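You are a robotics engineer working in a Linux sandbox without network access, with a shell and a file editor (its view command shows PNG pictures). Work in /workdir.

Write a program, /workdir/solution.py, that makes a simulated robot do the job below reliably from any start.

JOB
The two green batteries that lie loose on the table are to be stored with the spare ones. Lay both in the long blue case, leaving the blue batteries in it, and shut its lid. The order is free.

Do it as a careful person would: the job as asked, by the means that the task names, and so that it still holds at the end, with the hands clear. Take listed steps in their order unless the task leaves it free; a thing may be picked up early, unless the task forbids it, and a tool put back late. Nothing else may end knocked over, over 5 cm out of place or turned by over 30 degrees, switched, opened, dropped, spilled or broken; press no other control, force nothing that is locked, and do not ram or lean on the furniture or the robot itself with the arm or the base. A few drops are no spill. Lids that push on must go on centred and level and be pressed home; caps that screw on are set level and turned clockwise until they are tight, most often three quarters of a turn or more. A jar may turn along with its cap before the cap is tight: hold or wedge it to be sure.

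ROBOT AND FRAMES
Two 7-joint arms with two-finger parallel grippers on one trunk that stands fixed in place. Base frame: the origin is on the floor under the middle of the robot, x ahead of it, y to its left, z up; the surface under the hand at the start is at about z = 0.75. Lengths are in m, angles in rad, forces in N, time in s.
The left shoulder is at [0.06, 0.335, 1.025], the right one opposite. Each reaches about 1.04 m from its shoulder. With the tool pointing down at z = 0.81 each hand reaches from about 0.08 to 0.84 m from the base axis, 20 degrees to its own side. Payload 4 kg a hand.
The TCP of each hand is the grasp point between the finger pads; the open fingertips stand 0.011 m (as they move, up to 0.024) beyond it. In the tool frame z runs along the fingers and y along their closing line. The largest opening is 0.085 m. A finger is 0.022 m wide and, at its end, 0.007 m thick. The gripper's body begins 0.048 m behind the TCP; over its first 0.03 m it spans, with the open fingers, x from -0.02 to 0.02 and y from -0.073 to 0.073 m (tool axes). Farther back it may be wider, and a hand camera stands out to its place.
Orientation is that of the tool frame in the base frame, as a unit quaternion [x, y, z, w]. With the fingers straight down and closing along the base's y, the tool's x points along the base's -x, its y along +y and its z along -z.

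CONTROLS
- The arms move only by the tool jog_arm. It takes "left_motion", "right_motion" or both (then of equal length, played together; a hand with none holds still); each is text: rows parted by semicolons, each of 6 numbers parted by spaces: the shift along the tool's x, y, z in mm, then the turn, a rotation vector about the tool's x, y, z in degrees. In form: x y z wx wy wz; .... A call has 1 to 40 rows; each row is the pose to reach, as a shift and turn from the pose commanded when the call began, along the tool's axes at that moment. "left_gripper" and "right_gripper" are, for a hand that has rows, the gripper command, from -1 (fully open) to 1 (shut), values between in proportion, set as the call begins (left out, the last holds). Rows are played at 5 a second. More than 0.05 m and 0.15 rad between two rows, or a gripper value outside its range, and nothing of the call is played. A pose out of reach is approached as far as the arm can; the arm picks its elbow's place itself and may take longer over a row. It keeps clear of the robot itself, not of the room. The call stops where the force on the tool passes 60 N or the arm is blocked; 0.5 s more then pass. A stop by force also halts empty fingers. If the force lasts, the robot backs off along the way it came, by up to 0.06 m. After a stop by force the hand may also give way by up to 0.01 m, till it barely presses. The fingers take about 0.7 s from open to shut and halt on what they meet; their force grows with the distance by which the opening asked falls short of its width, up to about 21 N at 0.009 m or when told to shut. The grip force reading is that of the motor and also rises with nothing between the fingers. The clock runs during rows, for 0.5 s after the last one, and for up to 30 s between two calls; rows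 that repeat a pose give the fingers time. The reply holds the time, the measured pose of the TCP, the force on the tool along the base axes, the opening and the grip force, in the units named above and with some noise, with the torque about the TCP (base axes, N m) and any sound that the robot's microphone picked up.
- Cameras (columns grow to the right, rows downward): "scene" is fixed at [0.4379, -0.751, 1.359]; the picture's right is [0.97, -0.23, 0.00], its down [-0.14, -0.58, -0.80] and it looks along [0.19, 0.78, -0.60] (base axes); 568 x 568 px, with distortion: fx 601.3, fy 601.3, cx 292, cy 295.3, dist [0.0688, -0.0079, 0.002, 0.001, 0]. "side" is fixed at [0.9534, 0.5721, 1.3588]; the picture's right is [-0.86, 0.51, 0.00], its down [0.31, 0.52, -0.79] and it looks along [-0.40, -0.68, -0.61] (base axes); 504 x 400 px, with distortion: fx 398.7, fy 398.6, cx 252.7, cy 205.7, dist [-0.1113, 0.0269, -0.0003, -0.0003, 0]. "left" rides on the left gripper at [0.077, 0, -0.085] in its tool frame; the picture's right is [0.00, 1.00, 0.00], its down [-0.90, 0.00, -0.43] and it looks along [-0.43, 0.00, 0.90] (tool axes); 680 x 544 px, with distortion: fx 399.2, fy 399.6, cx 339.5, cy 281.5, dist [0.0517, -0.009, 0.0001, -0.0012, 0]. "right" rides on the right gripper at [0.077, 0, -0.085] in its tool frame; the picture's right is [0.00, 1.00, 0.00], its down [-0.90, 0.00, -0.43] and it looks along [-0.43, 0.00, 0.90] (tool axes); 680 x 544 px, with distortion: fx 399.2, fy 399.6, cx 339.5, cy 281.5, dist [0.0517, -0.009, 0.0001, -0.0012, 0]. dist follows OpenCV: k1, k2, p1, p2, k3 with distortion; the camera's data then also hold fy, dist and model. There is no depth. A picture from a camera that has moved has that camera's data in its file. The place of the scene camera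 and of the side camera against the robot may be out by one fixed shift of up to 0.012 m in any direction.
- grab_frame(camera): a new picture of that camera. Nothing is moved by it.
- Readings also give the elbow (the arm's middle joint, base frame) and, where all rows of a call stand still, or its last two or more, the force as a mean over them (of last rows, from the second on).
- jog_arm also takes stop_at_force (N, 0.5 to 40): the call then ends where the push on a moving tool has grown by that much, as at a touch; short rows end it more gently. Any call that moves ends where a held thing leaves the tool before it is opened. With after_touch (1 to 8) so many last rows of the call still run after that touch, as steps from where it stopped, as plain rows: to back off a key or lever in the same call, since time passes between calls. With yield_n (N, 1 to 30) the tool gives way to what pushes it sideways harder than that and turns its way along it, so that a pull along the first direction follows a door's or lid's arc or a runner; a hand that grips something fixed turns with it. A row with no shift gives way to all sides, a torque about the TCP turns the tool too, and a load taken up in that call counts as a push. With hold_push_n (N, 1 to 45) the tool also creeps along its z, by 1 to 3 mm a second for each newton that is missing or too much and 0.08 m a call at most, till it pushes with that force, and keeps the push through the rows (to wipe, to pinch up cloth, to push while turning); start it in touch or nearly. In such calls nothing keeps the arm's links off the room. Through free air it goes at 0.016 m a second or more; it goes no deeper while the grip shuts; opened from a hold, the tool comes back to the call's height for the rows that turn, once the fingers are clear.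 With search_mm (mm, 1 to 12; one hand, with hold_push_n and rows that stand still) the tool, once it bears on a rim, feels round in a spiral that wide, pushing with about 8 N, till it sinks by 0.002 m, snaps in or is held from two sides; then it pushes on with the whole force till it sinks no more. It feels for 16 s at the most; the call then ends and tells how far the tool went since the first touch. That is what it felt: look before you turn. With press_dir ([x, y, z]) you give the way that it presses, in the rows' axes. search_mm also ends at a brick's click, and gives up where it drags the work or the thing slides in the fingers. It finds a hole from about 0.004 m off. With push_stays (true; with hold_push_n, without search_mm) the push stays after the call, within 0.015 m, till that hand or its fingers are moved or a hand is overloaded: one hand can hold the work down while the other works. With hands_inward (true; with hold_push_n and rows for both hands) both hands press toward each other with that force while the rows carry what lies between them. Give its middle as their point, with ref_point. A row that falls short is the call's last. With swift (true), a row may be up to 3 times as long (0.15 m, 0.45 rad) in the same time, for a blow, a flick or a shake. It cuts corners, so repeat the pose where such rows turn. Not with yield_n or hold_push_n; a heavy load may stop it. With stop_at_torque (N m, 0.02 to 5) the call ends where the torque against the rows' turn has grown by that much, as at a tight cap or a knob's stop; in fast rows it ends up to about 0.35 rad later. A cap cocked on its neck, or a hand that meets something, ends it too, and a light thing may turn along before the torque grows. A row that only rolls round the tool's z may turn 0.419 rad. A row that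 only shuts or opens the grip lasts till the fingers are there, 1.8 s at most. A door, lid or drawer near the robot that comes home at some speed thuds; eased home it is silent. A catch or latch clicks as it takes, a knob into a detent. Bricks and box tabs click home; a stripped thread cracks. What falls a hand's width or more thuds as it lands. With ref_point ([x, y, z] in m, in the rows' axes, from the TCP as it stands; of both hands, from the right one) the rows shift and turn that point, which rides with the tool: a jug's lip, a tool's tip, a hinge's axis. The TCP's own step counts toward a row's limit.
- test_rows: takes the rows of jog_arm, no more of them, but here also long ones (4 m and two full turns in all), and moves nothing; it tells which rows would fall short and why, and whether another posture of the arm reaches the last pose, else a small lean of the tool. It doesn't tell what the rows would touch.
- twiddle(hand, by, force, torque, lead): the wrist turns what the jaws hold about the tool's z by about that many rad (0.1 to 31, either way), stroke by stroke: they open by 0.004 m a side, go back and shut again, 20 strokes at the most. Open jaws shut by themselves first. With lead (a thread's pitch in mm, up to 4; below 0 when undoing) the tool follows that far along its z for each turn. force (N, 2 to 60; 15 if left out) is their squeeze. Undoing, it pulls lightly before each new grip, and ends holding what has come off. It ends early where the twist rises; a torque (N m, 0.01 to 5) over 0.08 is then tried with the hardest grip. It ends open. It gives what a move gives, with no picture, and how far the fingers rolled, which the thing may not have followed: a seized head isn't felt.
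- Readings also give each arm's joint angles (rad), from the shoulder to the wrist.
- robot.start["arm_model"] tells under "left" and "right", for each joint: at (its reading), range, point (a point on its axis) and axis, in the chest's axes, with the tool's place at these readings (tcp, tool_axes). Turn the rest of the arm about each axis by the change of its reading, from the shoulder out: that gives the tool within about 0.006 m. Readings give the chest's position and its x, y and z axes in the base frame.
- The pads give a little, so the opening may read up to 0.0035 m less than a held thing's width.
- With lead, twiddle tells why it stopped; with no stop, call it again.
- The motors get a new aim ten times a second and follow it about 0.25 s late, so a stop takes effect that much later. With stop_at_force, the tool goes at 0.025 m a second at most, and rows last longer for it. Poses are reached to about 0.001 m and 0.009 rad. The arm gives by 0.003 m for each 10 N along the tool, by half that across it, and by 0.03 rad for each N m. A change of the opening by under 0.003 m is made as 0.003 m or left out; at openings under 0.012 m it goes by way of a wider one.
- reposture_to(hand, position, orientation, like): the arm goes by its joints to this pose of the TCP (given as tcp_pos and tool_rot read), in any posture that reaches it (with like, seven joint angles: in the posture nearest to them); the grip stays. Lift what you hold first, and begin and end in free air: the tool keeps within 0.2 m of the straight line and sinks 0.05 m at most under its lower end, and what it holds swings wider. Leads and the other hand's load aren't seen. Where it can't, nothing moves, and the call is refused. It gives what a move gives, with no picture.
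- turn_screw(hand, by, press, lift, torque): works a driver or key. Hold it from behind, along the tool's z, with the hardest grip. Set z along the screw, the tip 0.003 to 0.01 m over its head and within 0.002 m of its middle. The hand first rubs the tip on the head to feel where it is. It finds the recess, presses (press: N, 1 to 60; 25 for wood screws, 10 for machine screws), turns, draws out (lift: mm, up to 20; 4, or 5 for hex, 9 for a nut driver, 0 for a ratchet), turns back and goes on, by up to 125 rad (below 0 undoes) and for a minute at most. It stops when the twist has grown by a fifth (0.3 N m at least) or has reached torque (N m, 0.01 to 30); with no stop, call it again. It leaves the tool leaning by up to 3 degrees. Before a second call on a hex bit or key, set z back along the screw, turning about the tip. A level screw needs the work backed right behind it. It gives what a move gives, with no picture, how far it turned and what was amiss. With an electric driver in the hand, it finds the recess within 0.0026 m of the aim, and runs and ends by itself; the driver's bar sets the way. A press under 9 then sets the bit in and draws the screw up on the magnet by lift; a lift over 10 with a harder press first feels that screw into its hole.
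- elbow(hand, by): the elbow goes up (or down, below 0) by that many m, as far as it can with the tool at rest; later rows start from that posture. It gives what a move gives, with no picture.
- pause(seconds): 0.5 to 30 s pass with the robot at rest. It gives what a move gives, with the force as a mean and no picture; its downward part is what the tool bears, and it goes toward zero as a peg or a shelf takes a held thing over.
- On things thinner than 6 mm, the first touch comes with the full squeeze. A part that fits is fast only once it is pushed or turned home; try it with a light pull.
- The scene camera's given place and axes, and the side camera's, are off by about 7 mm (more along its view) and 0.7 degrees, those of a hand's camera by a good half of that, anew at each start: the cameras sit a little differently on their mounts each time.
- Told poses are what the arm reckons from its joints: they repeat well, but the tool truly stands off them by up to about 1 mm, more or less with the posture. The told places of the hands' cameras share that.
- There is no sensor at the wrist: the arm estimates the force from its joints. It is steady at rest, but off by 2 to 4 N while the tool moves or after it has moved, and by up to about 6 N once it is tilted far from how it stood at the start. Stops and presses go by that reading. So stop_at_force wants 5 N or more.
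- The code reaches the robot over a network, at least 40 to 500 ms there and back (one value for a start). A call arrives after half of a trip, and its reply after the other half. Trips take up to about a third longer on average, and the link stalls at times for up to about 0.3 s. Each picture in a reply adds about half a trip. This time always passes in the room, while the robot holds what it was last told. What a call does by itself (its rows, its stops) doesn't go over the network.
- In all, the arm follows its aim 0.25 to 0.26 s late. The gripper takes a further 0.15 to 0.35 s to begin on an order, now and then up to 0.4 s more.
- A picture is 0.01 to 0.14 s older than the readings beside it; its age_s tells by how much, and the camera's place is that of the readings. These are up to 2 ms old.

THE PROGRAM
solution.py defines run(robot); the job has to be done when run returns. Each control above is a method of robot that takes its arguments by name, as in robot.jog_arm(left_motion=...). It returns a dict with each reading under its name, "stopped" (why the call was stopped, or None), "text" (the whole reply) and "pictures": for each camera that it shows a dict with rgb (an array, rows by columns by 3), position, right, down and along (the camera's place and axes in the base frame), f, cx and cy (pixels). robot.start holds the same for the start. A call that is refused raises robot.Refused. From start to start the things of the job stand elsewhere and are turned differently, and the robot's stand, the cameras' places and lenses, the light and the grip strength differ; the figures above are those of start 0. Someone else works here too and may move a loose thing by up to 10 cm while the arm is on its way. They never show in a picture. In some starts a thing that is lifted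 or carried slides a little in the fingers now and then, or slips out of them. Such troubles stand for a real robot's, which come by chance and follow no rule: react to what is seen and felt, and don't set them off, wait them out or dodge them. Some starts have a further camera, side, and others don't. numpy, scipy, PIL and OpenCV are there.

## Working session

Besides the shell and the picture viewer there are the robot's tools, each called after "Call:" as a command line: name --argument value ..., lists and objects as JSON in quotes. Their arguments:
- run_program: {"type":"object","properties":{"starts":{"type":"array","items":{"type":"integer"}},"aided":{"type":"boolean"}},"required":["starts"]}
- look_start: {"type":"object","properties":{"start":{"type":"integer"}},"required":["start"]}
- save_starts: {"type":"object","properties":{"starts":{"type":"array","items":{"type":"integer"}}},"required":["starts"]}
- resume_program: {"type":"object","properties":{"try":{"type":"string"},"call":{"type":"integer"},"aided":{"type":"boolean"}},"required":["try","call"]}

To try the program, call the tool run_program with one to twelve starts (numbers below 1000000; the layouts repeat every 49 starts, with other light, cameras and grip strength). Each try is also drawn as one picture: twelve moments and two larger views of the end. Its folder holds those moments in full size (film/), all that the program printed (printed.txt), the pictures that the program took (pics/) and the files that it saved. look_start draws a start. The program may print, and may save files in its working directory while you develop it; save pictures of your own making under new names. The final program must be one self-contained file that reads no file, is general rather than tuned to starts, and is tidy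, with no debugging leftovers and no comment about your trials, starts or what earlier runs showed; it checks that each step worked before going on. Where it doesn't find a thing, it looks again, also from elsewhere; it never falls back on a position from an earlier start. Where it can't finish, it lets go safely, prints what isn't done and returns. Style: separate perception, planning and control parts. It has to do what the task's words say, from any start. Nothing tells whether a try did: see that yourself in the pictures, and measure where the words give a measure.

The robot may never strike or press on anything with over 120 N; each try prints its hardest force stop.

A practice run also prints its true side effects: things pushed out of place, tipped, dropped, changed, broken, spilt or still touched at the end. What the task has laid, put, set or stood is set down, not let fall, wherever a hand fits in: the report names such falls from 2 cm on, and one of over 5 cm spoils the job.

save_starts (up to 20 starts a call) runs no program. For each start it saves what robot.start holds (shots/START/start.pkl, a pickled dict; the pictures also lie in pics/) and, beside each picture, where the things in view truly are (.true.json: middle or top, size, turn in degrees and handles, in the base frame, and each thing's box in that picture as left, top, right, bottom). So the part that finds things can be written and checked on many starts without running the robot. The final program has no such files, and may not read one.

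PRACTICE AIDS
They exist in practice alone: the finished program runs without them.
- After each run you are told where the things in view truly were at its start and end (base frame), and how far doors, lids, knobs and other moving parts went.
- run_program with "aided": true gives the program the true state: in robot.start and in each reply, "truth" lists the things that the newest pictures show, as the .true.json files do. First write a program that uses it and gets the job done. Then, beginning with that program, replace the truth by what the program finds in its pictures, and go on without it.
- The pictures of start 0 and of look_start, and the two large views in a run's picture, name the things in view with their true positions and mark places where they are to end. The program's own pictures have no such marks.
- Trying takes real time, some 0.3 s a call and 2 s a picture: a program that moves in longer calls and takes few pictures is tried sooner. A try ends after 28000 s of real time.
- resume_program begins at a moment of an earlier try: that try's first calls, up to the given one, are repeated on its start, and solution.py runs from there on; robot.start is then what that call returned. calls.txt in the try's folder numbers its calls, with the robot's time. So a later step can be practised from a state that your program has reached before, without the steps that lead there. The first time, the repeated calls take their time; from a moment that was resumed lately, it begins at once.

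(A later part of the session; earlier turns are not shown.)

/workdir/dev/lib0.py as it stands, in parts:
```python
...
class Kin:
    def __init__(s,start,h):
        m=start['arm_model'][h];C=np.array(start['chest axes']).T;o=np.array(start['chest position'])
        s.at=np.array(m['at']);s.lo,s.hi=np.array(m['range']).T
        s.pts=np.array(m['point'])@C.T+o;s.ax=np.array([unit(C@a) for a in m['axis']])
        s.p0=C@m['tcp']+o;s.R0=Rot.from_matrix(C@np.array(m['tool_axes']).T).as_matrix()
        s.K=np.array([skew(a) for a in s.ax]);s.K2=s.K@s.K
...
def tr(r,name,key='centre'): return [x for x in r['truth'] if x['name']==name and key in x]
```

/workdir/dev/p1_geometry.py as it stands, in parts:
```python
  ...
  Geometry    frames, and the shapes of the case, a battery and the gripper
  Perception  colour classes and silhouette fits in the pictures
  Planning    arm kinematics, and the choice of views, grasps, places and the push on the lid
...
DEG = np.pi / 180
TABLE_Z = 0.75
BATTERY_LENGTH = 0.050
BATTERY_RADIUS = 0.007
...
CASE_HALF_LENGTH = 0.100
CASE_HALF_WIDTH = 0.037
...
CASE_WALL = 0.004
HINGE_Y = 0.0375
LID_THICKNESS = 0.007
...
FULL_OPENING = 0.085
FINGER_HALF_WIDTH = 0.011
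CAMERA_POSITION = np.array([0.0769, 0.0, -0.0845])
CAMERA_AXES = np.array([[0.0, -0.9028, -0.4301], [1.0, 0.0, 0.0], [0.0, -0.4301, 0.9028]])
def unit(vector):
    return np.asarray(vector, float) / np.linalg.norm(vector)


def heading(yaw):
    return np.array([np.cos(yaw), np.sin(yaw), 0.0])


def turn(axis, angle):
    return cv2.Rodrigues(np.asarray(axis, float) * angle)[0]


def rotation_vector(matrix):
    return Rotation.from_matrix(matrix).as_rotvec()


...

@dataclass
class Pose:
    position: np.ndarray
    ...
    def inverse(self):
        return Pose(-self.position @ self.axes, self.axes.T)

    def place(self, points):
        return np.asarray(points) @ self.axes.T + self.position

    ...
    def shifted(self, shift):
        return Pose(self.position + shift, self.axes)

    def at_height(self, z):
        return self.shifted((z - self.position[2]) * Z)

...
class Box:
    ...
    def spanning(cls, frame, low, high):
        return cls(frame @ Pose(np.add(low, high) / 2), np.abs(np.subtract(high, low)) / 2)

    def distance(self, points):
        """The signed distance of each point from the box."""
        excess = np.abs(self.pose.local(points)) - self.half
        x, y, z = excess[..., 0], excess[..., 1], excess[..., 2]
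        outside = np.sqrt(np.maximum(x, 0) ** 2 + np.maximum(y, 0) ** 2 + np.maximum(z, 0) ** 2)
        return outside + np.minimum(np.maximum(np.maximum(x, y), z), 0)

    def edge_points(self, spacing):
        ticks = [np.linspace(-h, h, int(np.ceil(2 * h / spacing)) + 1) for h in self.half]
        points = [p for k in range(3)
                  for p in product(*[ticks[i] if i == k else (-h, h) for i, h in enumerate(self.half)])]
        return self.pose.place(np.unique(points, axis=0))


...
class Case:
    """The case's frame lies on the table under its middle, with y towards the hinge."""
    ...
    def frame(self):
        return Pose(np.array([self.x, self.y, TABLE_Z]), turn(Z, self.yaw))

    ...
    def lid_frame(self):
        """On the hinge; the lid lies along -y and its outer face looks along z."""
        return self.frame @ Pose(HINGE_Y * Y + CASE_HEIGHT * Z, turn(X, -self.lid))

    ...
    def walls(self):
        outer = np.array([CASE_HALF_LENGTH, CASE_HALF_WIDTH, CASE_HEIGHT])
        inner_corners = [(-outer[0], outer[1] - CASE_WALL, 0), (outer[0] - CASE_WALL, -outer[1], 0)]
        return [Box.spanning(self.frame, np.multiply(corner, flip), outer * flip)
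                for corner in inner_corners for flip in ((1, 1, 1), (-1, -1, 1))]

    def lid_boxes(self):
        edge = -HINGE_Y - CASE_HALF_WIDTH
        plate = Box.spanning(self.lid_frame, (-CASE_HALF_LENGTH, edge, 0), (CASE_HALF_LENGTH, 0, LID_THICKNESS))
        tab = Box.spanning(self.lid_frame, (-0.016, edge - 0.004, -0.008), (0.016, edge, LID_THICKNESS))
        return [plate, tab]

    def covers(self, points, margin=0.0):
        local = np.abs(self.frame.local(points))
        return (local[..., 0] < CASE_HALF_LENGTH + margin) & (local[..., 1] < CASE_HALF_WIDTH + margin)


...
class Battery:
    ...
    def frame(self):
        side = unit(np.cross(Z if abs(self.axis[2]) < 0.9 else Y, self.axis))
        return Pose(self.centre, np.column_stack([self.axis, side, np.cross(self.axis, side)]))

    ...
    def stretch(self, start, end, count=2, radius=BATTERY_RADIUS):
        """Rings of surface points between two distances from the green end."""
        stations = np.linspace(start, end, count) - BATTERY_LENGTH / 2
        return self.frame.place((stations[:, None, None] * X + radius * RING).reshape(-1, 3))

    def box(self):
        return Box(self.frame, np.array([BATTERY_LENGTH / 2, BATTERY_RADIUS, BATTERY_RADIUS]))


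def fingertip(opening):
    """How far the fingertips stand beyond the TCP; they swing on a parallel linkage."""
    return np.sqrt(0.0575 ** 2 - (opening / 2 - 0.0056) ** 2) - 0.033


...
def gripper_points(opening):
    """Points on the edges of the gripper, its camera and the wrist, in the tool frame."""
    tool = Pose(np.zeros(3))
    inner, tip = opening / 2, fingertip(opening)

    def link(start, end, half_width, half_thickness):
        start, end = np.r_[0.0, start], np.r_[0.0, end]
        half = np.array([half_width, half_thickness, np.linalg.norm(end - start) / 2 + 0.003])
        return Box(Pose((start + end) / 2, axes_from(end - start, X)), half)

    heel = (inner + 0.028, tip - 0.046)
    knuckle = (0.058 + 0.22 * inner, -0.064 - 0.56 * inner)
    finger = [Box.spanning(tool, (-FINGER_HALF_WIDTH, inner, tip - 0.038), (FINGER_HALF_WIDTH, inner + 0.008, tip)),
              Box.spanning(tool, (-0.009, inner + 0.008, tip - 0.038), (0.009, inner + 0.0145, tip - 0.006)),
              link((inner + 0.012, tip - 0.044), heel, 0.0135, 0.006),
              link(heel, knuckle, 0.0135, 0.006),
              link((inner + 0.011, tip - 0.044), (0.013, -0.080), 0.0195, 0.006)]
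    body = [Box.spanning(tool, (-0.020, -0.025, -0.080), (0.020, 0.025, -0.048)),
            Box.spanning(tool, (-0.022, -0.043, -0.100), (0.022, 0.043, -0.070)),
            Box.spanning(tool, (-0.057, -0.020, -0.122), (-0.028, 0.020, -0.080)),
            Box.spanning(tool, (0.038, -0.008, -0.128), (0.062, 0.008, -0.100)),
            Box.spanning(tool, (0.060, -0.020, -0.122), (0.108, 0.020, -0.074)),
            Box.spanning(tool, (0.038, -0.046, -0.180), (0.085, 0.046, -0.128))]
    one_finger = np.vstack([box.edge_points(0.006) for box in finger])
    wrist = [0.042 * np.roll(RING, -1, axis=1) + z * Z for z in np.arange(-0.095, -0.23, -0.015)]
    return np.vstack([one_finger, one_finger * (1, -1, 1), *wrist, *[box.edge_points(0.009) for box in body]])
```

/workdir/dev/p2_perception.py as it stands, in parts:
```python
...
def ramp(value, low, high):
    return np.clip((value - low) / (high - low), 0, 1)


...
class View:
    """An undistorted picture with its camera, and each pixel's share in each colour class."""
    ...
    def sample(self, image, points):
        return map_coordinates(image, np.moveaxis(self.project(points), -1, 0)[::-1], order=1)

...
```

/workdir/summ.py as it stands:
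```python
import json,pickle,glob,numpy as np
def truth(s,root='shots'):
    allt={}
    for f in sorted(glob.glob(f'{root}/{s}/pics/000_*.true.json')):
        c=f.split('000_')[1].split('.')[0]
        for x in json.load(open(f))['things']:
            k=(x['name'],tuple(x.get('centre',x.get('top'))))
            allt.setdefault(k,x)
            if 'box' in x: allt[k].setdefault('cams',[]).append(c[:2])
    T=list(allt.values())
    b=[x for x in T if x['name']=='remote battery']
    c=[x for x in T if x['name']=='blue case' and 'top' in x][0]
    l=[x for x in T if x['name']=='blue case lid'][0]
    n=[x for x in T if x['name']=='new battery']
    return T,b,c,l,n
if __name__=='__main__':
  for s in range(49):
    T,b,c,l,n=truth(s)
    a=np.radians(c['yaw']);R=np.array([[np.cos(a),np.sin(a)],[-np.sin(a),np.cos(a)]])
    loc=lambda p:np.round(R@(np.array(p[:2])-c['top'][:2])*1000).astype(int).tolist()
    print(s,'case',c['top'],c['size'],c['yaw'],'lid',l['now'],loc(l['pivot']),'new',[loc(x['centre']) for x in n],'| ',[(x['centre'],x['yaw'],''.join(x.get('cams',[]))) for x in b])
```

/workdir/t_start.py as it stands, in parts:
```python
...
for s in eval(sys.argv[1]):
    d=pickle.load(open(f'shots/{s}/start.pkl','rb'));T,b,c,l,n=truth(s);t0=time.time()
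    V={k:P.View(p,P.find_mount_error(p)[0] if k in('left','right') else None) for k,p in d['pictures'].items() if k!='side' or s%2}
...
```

```bash
cd /workdir && python - <<'EOF'
import re
p='dev/p1_geometry.py';s=open(p).read()
s=s.replace('''    def edge_points(self, spacing):
        ticks = [np.linspace(-h, h, int(np.ceil(2 * h / spacing)) + 1) for h in self.half]
        points = [p for k in range(3)
                  for p in product(*[ticks[i] if i == k else (-h, h) for i, h in enumerate(self.half)])]
        return self.pose.place(np.unique(points, axis=0))
''','''    def surface_points(self, spacing):
        grid = np.array(list(product(*[np.linspace(-1, 1, int(np.ceil(2 * h / spacing)) + 1) for h in self.half])))
        return self.pose.place(grid[np.abs(grid).max(axis=1) == 1] * self.half)

    def carried_by(self, pose):
        return Box(pose @ self.pose, self.half)
''')
s=s.replace('box.edge_points(0.006)','box.surface_points(0.008)').replace('box.edge_points(0.009)','box.surface_points(0.012)')
s=s.replace('Points on the edges of the gripper','Points on the surface of the gripper')
s=s.replace('''@dataclass
class Battery:''','''@dataclass(eq=False)
class Battery:''')
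s=s.replace('''def rotation_vector(matrix):''','''def bearing(direction):
    return np.arctan2(direction[1], direction[0])


def rotation_vector(matrix):''')
open(p,'w').write(s)
EOF
cat > dev/p3_planning.py <<'EOF'


# ======================================================================================
# Planning
# ======================================================================================

EASY_REACH, FULL_REACH = 0.66, 0.722    # from the shoulder to the wrist
HOVER_Z = TABLE_Z + 0.15                # a hand at this height passes over the open lid
TRANSIT_Z = TABLE_Z + 0.20
RIM_LIFT = 0.028                        # takes the fingertips and a battery above the tray's rim
AMPLE_GAP, LEAST_GAP = 0.012, 0.0015
FLOOR_GAP = 0.0012
LONGEST_DROP = 0.012
PUSH_RADIUS = 0.058                     # how far from the hinge the lid is pushed
RELAY_COST = 3.0


class Arm:
    """The kinematics of one arm, from the model that the robot gives."""

    def __init__(self, start, name):
        model = start["arm_model"][name]
        chest = Pose(np.array(start["chest position"]), np.array(start["chest axes"]).T)
        self.name = name
        self.rest = np.array(model["at"])
        self.low, self.high = np.array(model["range"]).T
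        self.pivots = chest.place(model["point"])
        self.axes = [unit(chest.axes @ axis) for axis in model["axis"]]
        self.tool = chest @ Pose(np.array(model["tcp"]), Rotation.from_matrix(model["tool_axes"]).as_matrix().T)
        self.shoulder = self.pivots[0] + self.axes[0] * ((self.pivots[1] - self.pivots[0]) @ self.axes[0])
        self.wrist = self.tool.local(self.pivots[5])[2]

    def forward(self, joints):
        """The tool's pose, and each joint's pivot and axis."""
        link, pivots, axes = Pose(np.zeros(3)), [], []
        for pivot, axis, angle in zip(self.pivots, self.axes, joints - self.rest):
            pivots.append(link.place(pivot))
            axes.append(link.axes @ axis)
            turned = link.axes @ turn(axis, angle)
            link = Pose(pivots[-1] - turned @ pivot, turned)
        return link @ self.tool, np.array(pivots), np.array(axes)

    def solve(self, pose, seed):
        """Joints near the seed that reach the pose with the upper arm rolled as in the seed, or None."""
        joints = np.array(seed, float)
        for _ in range(40):
            tool, pivots, axes = self.forward(joints)
            miss = np.r_[pose.position - tool.position, 0.3 * rotation_vector(pose.axes @ tool.axes.T)]
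            if np.linalg.norm(miss) < 0.0005:
                return (joints + np.pi) % (2 * np.pi) - np.pi
            rates = np.column_stack([np.cross(axes, tool.position - pivots), 0.3 * axes, 0.02 * np.eye(7)[2]])
            step = np.linalg.solve(rates @ rates.T + 1e-4 * np.eye(7), rates @ np.r_[miss, 0.0])
            joints += step * min(1.0, 0.4 / np.abs(step).max())
            joints[3] = max(joints[3], 0.1)
        return None

    def margin(self, joints, path):
        """How near the joints come to their limits along a path; below 0 if they can't follow it."""
        least = np.inf
        for pose in path:
            reached = self.solve(pose, joints)
            if reached is None or np.abs(reached - joints).max() > np.pi:
                return -1.0
            joints = reached
            least = min(least, np.minimum(joints - self.low, self.high - joints).min())
        return least

    def posture(self, path):
        """Joints with the elbow high for the first pose, from which the arm can follow the path, or None."""
        for upper_arm, last in product((0.0, -0.4, 0.4, -0.8, 0.8), (-1.6, 1.6)):
            joints = self.solve(path[0], (bearing(path[0].position - self.shoulder), 0.8, upper_arm, 1.2, 0, 1, last))
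            if joints is not None and self.margin(joints, path) > 0.2:
                return joints
        return None

    def strain(self, axes, positions):
        """The cost of stretching the arm to these positions of the tool."""
        reach = np.linalg.norm(positions + self.wrist * axes[:, 2] - self.shoulder, axis=-1)
        return np.where(reach < FULL_REACH, 1.5 * ramp(reach, EASY_REACH, FULL_REACH) ** 2, np.inf)

    def raised(self, pose, z):
        """The pose lifted to this height, and drawn in towards the shoulder as far as reach demands."""
        pose = pose.at_height(max(z, pose.position[2]))
        outward = pose.place(self.wrist * Z) - self.shoulder
        excess = np.linalg.norm(outward[:2]) - np.sqrt((FULL_REACH - 0.005) ** 2 - outward[2] ** 2)
        return pose.shifted(-max(excess, 0.0) * heading(bearing(outward)))


@dataclass
class World:
    """What is known of the table. What lies in the case is kept in the case's frame."""
    table: TableMap
    case: Case = None
    spares: list = field(default_factory=list)
    stored: list = field(default_factory=list)
    loose: list = field(default_factory=list)

    def contents(self):
        return self.spares + [battery.box() for battery in self.stored]

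    def obstacles(self, leave_out=None):
        return (self.case.walls() + [box.carried_by(self.case.frame) for box in self.contents()]
                + [battery.box() for battery in self.loose if battery is not leave_out] + self.case.lid_boxes())

    def clutter(self, points):
        """The share of these points that hang over something other than the bare table or the case."""
        return np.mean((self.table.room(points) == 0) & ~self.case.covers(points, 0.03))


@dataclass
class Aim:
    """One orientation and opening of the tool, with the positions to try it at and their costs."""
    axes: np.ndarray
    opening: float
    positions: np.ndarray
    costs: np.ndarray


@dataclass
class Move:
    """A way down for one arm, from a hover through a pose just above the goal to the goal."""
    arm: Arm
    path: list
    opening: float
    posture: np.ndarray
    cost: float

    def carried_by(self, pose):
        return replace(self, path=[pose @ step for step in self.path])


def tool_axes(yaw, pitch=0.0, roll=0.0):
    """Fingers down and the camera's side towards the yaw; pitch raises that side, roll leans sideways."""
    return turn(Z, yaw) @ turn(X, roll) @ turn(Y, -pitch) @ np.diag([1.0, -1.0, -1.0])


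def lean_cost(axes):
    """Upright is best, and a lowered camera is worse than a raised one."""
    return 3 * (1 + axes[2, 2]) + 3 * min(axes[2, 0], 0.0) ** 2


def crowding(gaps):
    return np.where(gaps < LEAST_GAP, np.inf, 3 * (1 - gaps / AMPLE_GAP) ** 2)


def clearance(boxes, points, shifts):
    """For each shift of the points, their least distance from the boxes, up to an ample gap."""
    gaps = np.full(len(shifts), AMPLE_GAP)
    for box in boxes:
        alive = gaps >= LEAST_GAP
        if not alive.any():
            break
        local, moves, reach = box.pose.local(points), shifts[alive] @ box.pose.axes, box.half + AMPLE_GAP
        near = np.all((local + moves.max(axis=0) > -reach) & (local + moves.min(axis=0) < reach), axis=1)
        if near.any():
            gaps[alive] = np.minimum(gaps[alive], box.distance(points[near] + shifts[alive, None]).min(axis=1))
    return gaps


def way_down(arm, goal, points, boxes, case):
    """The freest of several paths from a hover to the goal, and its least gap."""
    above = goal.shifted(RIM_LIFT * Z)
    lean = -(HOVER_Z - above.position[2]) * goal.axes[:, 2] * (1, 1, 0)
    along, back = case.frame.axes[:, 0], case.frame.axes[:, 1]
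    best, widest = None, -np.inf
    for offset in (lean, lean - 0.03 * back, 0 * lean, lean + 0.03 * back, lean + 0.05 * along, lean - 0.05 * along):
        hover = arm.raised(above.shifted(offset), HOVER_Z)
        gap = clearance(boxes, points, np.linspace(above.position, hover.position, 12)).min()
        if gap > widest + 0.001:
            best, widest = [hover, above, goal], gap
    return best, widest


def best_move(arm, aims, world, boxes, load=np.empty((0, 3)), limit=np.inf):
    """The cheapest aim that is free, in reach and has a way down, as a move; None if none is under the limit."""
    priced = [(aim.costs + arm.strain(aim.axes, aim.positions) + lean_cost(aim.axes), aim) for aim in aims]
    best = None
    for costs, aim in sorted(priced, key=lambda pair: pair[0].min()):
        if costs.min() >= limit:
            break
        positions, costs = aim.positions[costs < limit], costs[costs < limit]
        gripper = gripper_points(aim.opening) @ aim.axes.T
        gaps = clearance(boxes, gripper, positions)
        gaps[positions[:, 2] + gripper[:, 2].min() < TABLE_Z] = 0.0
        for index in np.argsort(costs + crowding(gaps))[:3]:
            cost = costs[index] + 2 * world.clutter(gripper[::10] + positions[index])
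            if cost + crowding(gaps[index]) >= limit:
                continue
            goal = Pose(positions[index], aim.axes)
            path, gap = way_down(arm, goal, np.vstack([gripper, load @ aim.axes.T]), boxes, world.case)
            cost += crowding(min(gap, gaps[index]))
            posture = arm.posture(path) if cost < limit else None
            if posture is not None:
                best, limit = Move(arm, path, aim.opening, posture, float(cost)), float(cost)
    return best


def plan_view(arms, target, height=HOVER_Z, case=None):
    """A move to where a hand's camera looks down on the target, from in front of the lid if a case is given."""
    options = []
    for yaw, pitch, roll in product(np.arange(12) * 30, (-10, 10, 25, 40), (0, -18, 18, -36, 36)):
        axes = tool_axes(yaw * DEG, pitch * DEG, roll * DEG)
        sight, mount = axes @ CAMERA_AXES[:, 2], axes @ CAMERA_POSITION
        camera = target + sight * (height + mount[2] - target[2]) / sight[2]
        cost = 5 * (1 + sight[2]) + 0.3 * lean_cost(axes)
        if case is not None:
            cost += 4 * ramp(case.lid_frame.local(camera)[2], -0.04, 0.0)
        options += [(cost + arm.strain(axes, camera - mount) + np.linalg.norm(camera - mount - arm.shoulder),
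                     arm, Pose(camera - mount, axes)) for arm in arms]
    for cost, arm, pose in sorted(options, key=lambda option: option[0]):
        posture = arm.posture([pose]) if np.isfinite(cost) else None
        if posture is not None:
            return Move(arm, [pose], FULL_OPENING, posture, cost)
    return None


@dataclass(frozen=True)
class Grip:
    """A battery is taken by its sides or by its ends, with the tool upright or pitched."""
    by_ends: bool
    pitch: float

    @property
    def width(self):
        return BATTERY_LENGTH if self.by_ends else 2 * BATTERY_RADIUS

    def held(self):
        """The battery in the tool frame, as deep between the pads as the table allows."""
        axes, tip = tool_axes(0, self.pitch), fingertip(self.width)
        level, up = axes[0], axes[2]
        lowest = np.array([-np.copysign(FINGER_HALF_WIDTH, self.pitch), 0, tip])
        line = lowest + (BATTERY_RADIUS - FLOOR_GAP) * up + np.linspace(-0.025, 0.025, 201)[:, None] * level
        on_pad = (np.abs(line[:, 0]) <= FINGER_HALF_WIDTH) & (line[:, 2] <= tip)
        return Battery(line[on_pad].mean(axis=0), Y if self.by_ends else level)


GRIPS = ([Grip(False, pitch * DEG) for pitch in (0, -10, 10, 20, 30, 39, 47, 54)]
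         + [Grip(True, pitch * DEG) for pitch in (0, 20, 36, 50)])


def plan_pick(arm, grip, battery, world):
    """A move to take the battery in this grip; askew fingers turn it into line as they shut."""
    held, aims = grip.held(), []
    for flip, skew in product((0, 180), (0,) if grip.by_ends else (0, -12, 12, -24, 24)):
        axes = tool_axes(bearing(battery.axis) + (flip + skew + 90 * grip.by_ends) * DEG, grip.pitch)
        aims.append(Aim(axes, grip.width + 0.02 + 0.0006 * abs(skew), np.array([battery.centre - axes @ held.centre]),
                        np.array([0.8 * grip.by_ends + (skew / 18) ** 2])))
    return best_move(arm, aims, world, world.obstacles(battery), held.surface_points())


def plan_laying(arm, grip, held, world, places, limit=np.inf):
    """A move to lay the held battery at one of the places, each a bearing with centres and their costs."""
    load = held.surface_points()
    solid = np.vstack([gripper_points(grip.width), load])
    level = 0.0 if grip.by_ends else np.arctan(held.axis[2] / held.axis[0])
    aims = []
    for pitch, roll in product(level + np.arange(-50, 51, 10) * DEG, np.arange(-30, 31, 10) * DEG):
        leaning = tool_axes(0, pitch, roll)
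        drop = (held.centre - solid) @ leaning[2]
        drop = drop.max() - BATTERY_RADIUS
        if drop > LONGEST_DROP or not -21 * DEG < pitch < 58 * DEG:
            continue
        for (yaw, centres, costs), flip in product(places, (0, np.pi)):
            axes = turn(Z, yaw + flip - bearing(leaning @ held.axis)) @ leaning
            positions = centres + (drop + FLOOR_GAP / 2) * Z - axes @ held.centre
            behind_lid = world.case.lid_frame.local(positions + axes @ CAMERA_POSITION)[:, 2] > 0
            aims.append(Aim(axes, grip.width + 0.009, positions, costs + (drop / 0.005) ** 2 + 0.3 * behind_lid))
    return best_move(arm, aims, world, world.obstacles(), load, limit)


def places_in_case(world):
    """The free places on the tray's floor. While another battery is to follow, those that leave it room are best."""
    local = np.array(list(product(np.arange(-0.088, 0.089, 0.004), np.arange(-0.02, 0.021, 0.005),
                                  [CASE_WALL + BATTERY_RADIUS])))
    centres, boxes, places = world.case.frame.place(local), world.obstacles(), []
    for yaw in world.case.yaw + np.arange(12) * 15 * DEG:
        costs = 0.5 * crowding(clearance(boxes, Battery(np.zeros(3), heading(yaw)).surface_points(), centres))
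        free = np.isfinite(costs)
        if free.any():
            places.append((yaw, centres[free], costs[free], local[free, 0]))
    if not places:
        return []
    stations = np.concatenate([along for *_, along in places])
    packing = 25.0 if not world.stored else 0.0
    return [(yaw, centres, costs + packing * np.minimum(along - stations.min(), stations.max() - along))
            for yaw, centres, costs, along in places]


def places_on_table(world):
    """Bare places, well away from everything, that both arms reach with ease."""
    centres = np.array(list(product(np.arange(0.45, 0.78, 0.03), np.arange(-0.3, 0.31, 0.03),
                                    [TABLE_Z + BATTERY_RADIUS])))
    room = np.min([world.table.room(centres), *[box.distance(centres) for box in world.obstacles()]], axis=0)
    costs = 6 * ramp(room, 0.13, 0.05) + 30 * np.sum((centres[:, :2] - (0.58, 0.0)) ** 2, axis=1)
    chosen = [index for index in np.argsort(costs) if room[index] > 0.05][:30]
    return [(yaw, centres[chosen], costs[chosen]) for yaw in np.array([-30, 0, 30]) * DEG] if chosen else []


@dataclass
class Transfer:
    """How a battery is taken up, and whether it goes into the case or first to a handier place."""
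    grip: Grip
    pick: Move
    direct: bool


def plan_transfer(arms, world, battery):
    """The best arm and grip for taking this battery up and laying it in the case, or None."""
    places = places_in_case(world)
    picks = {(arm, grip): plan_pick(arm, grip, battery, world) for grip, arm in product(GRIPS, arms)}
    ranked = sorted(picks, key=lambda key: picks[key].cost if picks[key] else np.inf)
    easiest = picks[ranked[0]]
    if easiest is None:
        return None
    best, limit = None, np.inf
    for arm, grip in ranked:
        pick, relay = picks[arm, grip], easiest.cost + RELAY_COST + lean_cost(tool_axes(0, grip.pitch))
        direct = pick is not None and pick.cost <= relay
        cost = pick.cost if direct else relay
        laying = plan_laying(arm, grip, grip.held(), world, places, limit - cost) if cost < limit else None
        if laying is not None:
            best = Transfer(grip, pick, True) if direct else Transfer(ranked[0][1], easiest, False)
            limit = cost + laying.cost
    return best


def touching_lid(case, angle, axes, station):
    """Where the shut fingers touch the outside of the lid at this angle, this far along the case."""
    lid = replace(case, lid=angle).lid_frame
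    position = lid.place((station, -PUSH_RADIUS, 0)) - fingertip(0) * axes[:, 2]
    x, y, z = lid.local(gripper_points(0) @ axes.T + position).T
    over = (np.abs(x) < CASE_HALF_LENGTH + 0.004) & (y < 0) & (y > -HINGE_Y - CASE_HALF_WIDTH - 0.004)
    return Pose(position + (LID_THICKNESS - z[over].min()) * lid.axes[:, 2], axes)


def plan_push(arms, world):
    """A move that brings shut fingers behind the lid, from where they can push it down, or None."""
    case, stations, best = world.case, np.arange(-0.08, 0.081, 0.02), None
    for arm in arms:
        aims = []
        for yaw, pitch in product(np.arange(12) * 30 * DEG, np.array([0, 12, 24, 34, 43, 52]) * DEG):
            axes = tool_axes(case.yaw + yaw, pitch)
            first, last = (touching_lid(case, angle, axes, 0.0).position + stations[:, None] * case.frame.axes[:, 0]
                           for angle in (case.lid, 0.0))
            costs = arm.strain(axes, last) + (stations / 0.07) ** 2 + 0.15 * (1 + np.sin(yaw))
            aims.append(Aim(axes, 0.0, first + 0.014 * case.lid_frame.axes[:, 2], costs))
        best = best_move(arm, aims, world, world.obstacles(), limit=best.cost if best else np.inf) or best
    return best


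def lid_arc(case, start):
    """The poses by which the fingers, from their start behind the lid, push it down to just above its catch."""
    station = case.frame.local(start.place(fingertip(0) * Z))[0]
    angles = np.linspace(case.lid, min(case.lid, 7 * DEG), int(case.lid / (6 * DEG)) + 2)
    return [touching_lid(case, angle, start.axes, station) for angle in angles]
EOF
python - <<'EOF'
p='/workdir/dev/p1_geometry.py';s=open(p).read()
s=s.replace('''    def box(self):
        return Box(self.frame''','''    def surface_points(self):
        return self.stretch(0, BATTERY_LENGTH, 7)

    def box(self):
        return Box(self.frame''')
open(p,'w').write(s)
p='/workdir/dev/p2_perception.py';s=open(p).read()
s+='''

class TableMap:
    """Where pictures have shown the bare table, on a grid."""
    CORNER, CELL, SHAPE = np.array([0.1, -0.8]), 0.005, (240, 320)

    def __init__(self):
        spots = self.CORNER + self.CELL * np.moveaxis(np.indices(self.SHAPE), 0, -1)
        self.cells = np.dstack([spots, np.full(self.SHAPE, TABLE_Z)])
        self.bare = np.zeros(self.SHAPE, np.uint8)
        self.distances = np.zeros(self.SHAPE)

    def add(self, view):
        self.bare |= view.sample(view.wood, self.cells) > 0.5
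        speckless = cv2.morphologyEx(self.bare, cv2.MORPH_CLOSE, np.ones((3, 3)))
        self.distances = self.CELL * cv2.distanceTransform(speckless, cv2.DIST_L2, 3)

    def room(self, points):
        """How far the bare table reaches all round each point."""
        return map_coordinates(self.distances, ((points[:, :2] - self.CORNER) / self.CELL).T, order=0)
'''
open(p,'w').write(s)
EOF
cat > t_plan.py <<'EOF'
import sys,pickle,time,numpy as np
src=''.join(open(f'dev/{f}.py').read() for f in('p1_geometry','p2_perception','p3_planning'))
open('dev/plan.py','w').write(src);sys.path.insert(0,'dev')
from plan import *
from summ import truth
def world_of(s):
    d=pickle.load(open(f'shots/{s}/start.pkl','rb'));T,b,c,l,n=truth(s)
    arms=[Arm(d,h) for h in('left','right')]
    tm=TableMap()
    for k,p in d['pictures'].items():
        if k!='side': tm.add(View(p))
    w=World(tm,Case(*c['top'][:2],c['yaw']*DEG),[Box.spanning(Pose(np.zeros(3)),(-0.094,-0.03,0.004),(-0.030,0.023,0.018))],[],[Battery(np.array(x['centre']),heading(x['yaw']*DEG)) for x in b])
    return arms,w
def desc(m,w):
    g=m.path[-1];z=w.case.frame.axes.T@g.axes
    return f"{m.arm.name[0]} c{m.cost:.1f} tilt{np.degrees(np.arccos(-g.axes[2,2])):.0f} r{np.linalg.norm(g.place(m.arm.wrist*Z)-m.arm.shoulder):.3f} q3 {m.posture[2]:.1f} q6 {m.posture[5]:.1f}"
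def sim(arms,w,verbose=True):
    out=[];ok=True
    t0=time.time();v=plan_view(arms,w.case.frame.position,case=w.case);out.append('view '+(desc(v,w) if v else 'NONE')+f' t{time.time()-t0:.1f}')
    for it in range(5):
        if not w.loose: break
        b=w.loose[0];t0=time.time();tr=plan_transfer(arms,w,b);t1=time.time()
        if tr is None: out.append('NO TRANSFER');ok=False;break
        w.loose.remove(b);held=tr.grip.held()
        lay=plan_laying(tr.pick.arm,tr.grip,held,w,places_in_case(w) if tr.direct else places_on_table(w))
        if lay is None: out.append('NO LAY');ok=False;break
        nb=held.carried_by(lay.path[-1]);loc=nb.carried_by(w.case.frame.inverse())
        skew=(np.degrees(bearing(tr.pick.path[-1].axes@held.axis)-bearing(b.axis))+90)%180-90
        gap=clearance(w.obstacles(),gripper_points(lay.opening)@lay.path[-1].axes.T,lay.path[-1].position[None])[0]
        out.append(f"{'END' if tr.grip.by_ends else 'side'} {tr.grip.pitch/DEG:.0f} skew{skew:.0f} pick[{desc(tr.pick,w)}] {'lay' if tr.direct else 'RELAY'}[{desc(lay,w)}] at {np.round((loc if tr.direct else nb).centre*1000).astype(int)} yaw{np.degrees(bearing(loc.axis)):.0f} gap{gap*1000:.1f} t{t1-t0:.1f}+{time.time()-t1:.1f}")
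        if tr.direct: w.stored.append(Battery(np.r_[loc.centre[:2],0.011],heading(bearing(loc.axis))))
        else: w.loose.insert(0,Battery(np.r_[nb.centre[:2],0.757],heading(bearing(nb.axis))))
    t0=time.time();p=plan_push(arms,w);out.append('push '+(desc(p,w)+f' x{w.case.frame.local(p.path[-1].place(0.0245*Z))[0]*1000:.0f}' if p else 'NONE')+f' t{time.time()-t0:.1f}')
    return ok and not w.loose and p is not None and v is not None,out
if __name__=='__main__':
    print(len(gripper_points(0.02)))
    for s in eval(sys.argv[1]):
        arms,w=world_of(s);ok,out=sim(arms,w)
        print(s,'OK' if ok else 'FAIL',*out,sep='\n    ',flush=True)
EOF
python t_plan.py "[0,1,2,4,45,15]"
```

```text
1594
0
    OK
    view r c0.8 tilt10 r0.593 q3 0.2 q6 1.2 t0.0
    side -10 skew0 pick[r c0.3 tilt10 r0.678 q3 0.2 q6 1.3] lay[r c1.3 tilt10 r0.538 q3 -0.2 q6 1.2] at [60  0 12] yaw-90 gap10.0 t1.7+0.3
    side 20 skew-0 pick[l c0.2 tilt20 r0.670 q3 -0.4 q6 1.3] lay[l c1.1 tilt20 r0.629 q3 0.1 q6 1.1] at [16  0 12] yaw90 gap11.0 t1.4+0.4
    push r c0.0 tilt0 r0.549 q3 -0.3 q6 1.1 x0 t0.1
1
    OK
    view r c0.8 tilt10 r0.622 q3 0.1 q6 1.4 t0.0
    side -10 skew0 pick[r c0.1 tilt10 r0.657 q3 -0.1 q6 1.5] lay[r c1.3 tilt10 r0.593 q3 -0.0 q6 1.1] at [60  0 12] yaw-90 gap10.0 t2.3+0.3
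    side -10 skew0 pick[l c0.4 tilt10 r0.687 q3 -0.8 q6 1.4] lay[l c1.0 tilt10 r0.673 q3 0.3 q6 1.7] at [12  0 12] yaw-75 gap9.2 t1.6+0.3
    push l c0.0 tilt0 r0.591 q3 0.2 q6 1.2 x0 t0.0
2
    OK
    view r c1.1 tilt30 r0.560 q3 -0.2 q6 0.5 t0.0
    side 30 skew0 pick[r c0.5 tilt30 r0.658 q3 -0.4 q6 0.9] lay[r c3.0 tilt28 r0.688 q3 0.1 q6 1.4] at [ 8  0 15] yaw75 gap7.7 t2.5+0.5
    side 54 skew-12 pick[l c2.7 tilt54 r0.710 q3 0.1 q6 0.7] RELAY[l c1.9 tilt54 r0.510 q3 0.2 q6 1.0] at [630  90 758] yaw-20 gap12.0 t5.0+0.2
    side 20 skew0 pick[r c0.2 tilt20 r0.600 q3 -0.1 q6 0.8] lay[r c2.7 tilt31 r0.694 q3 0.1 q6 1.2] at [60  0 16] yaw90 gap6.8 t4.4+0.3
    push r c0.2 tilt12 r0.641 q3 -0.1 q6 1.1 x-20 t0.1
4
    FAIL
    view l c3.1 tilt37 r0.708 q3 -0.2 q6 0.9 t0.0
    NO TRANSFER
    push l c1.3 tilt52 r0.614 q3 0.1 q6 0.2 x20 t0.0
45
    FAIL
    view l c2.0 tilt43 r0.666 q3 -0.4 q6 0.7 t0.0
    side 10 skew0 pick[l c0.5 tilt10 r0.691 q3 -0.2 q6 1.3] lay[l c5.2 tilt30 r0.722 q3 -0.2 q6 1.2] at [60  0 16] yaw-90 gap2.6 t5.4+0.3
    NO TRANSFER
    push r c0.8 tilt43 r0.587 q3 -0.3 q6 0.2 x-0 t0.1
15
    FAIL
    view l c1.3 tilt30 r0.642 q3 -0.2 q6 0.7 t0.0
    side 10 skew0 pick[l c0.7 tilt10 r0.702 q3 -0.2 q6 1.3] lay[l c6.3 tilt30 r0.719 q3 0.1 q6 1.2] at [ 4 -5 16] yaw90 gap1.7 t4.0+0.4
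    NO TRANSFER
    push l c0.6 tilt34 r0.635 q3 -0.4 q6 0.7 x0 t0.0
```

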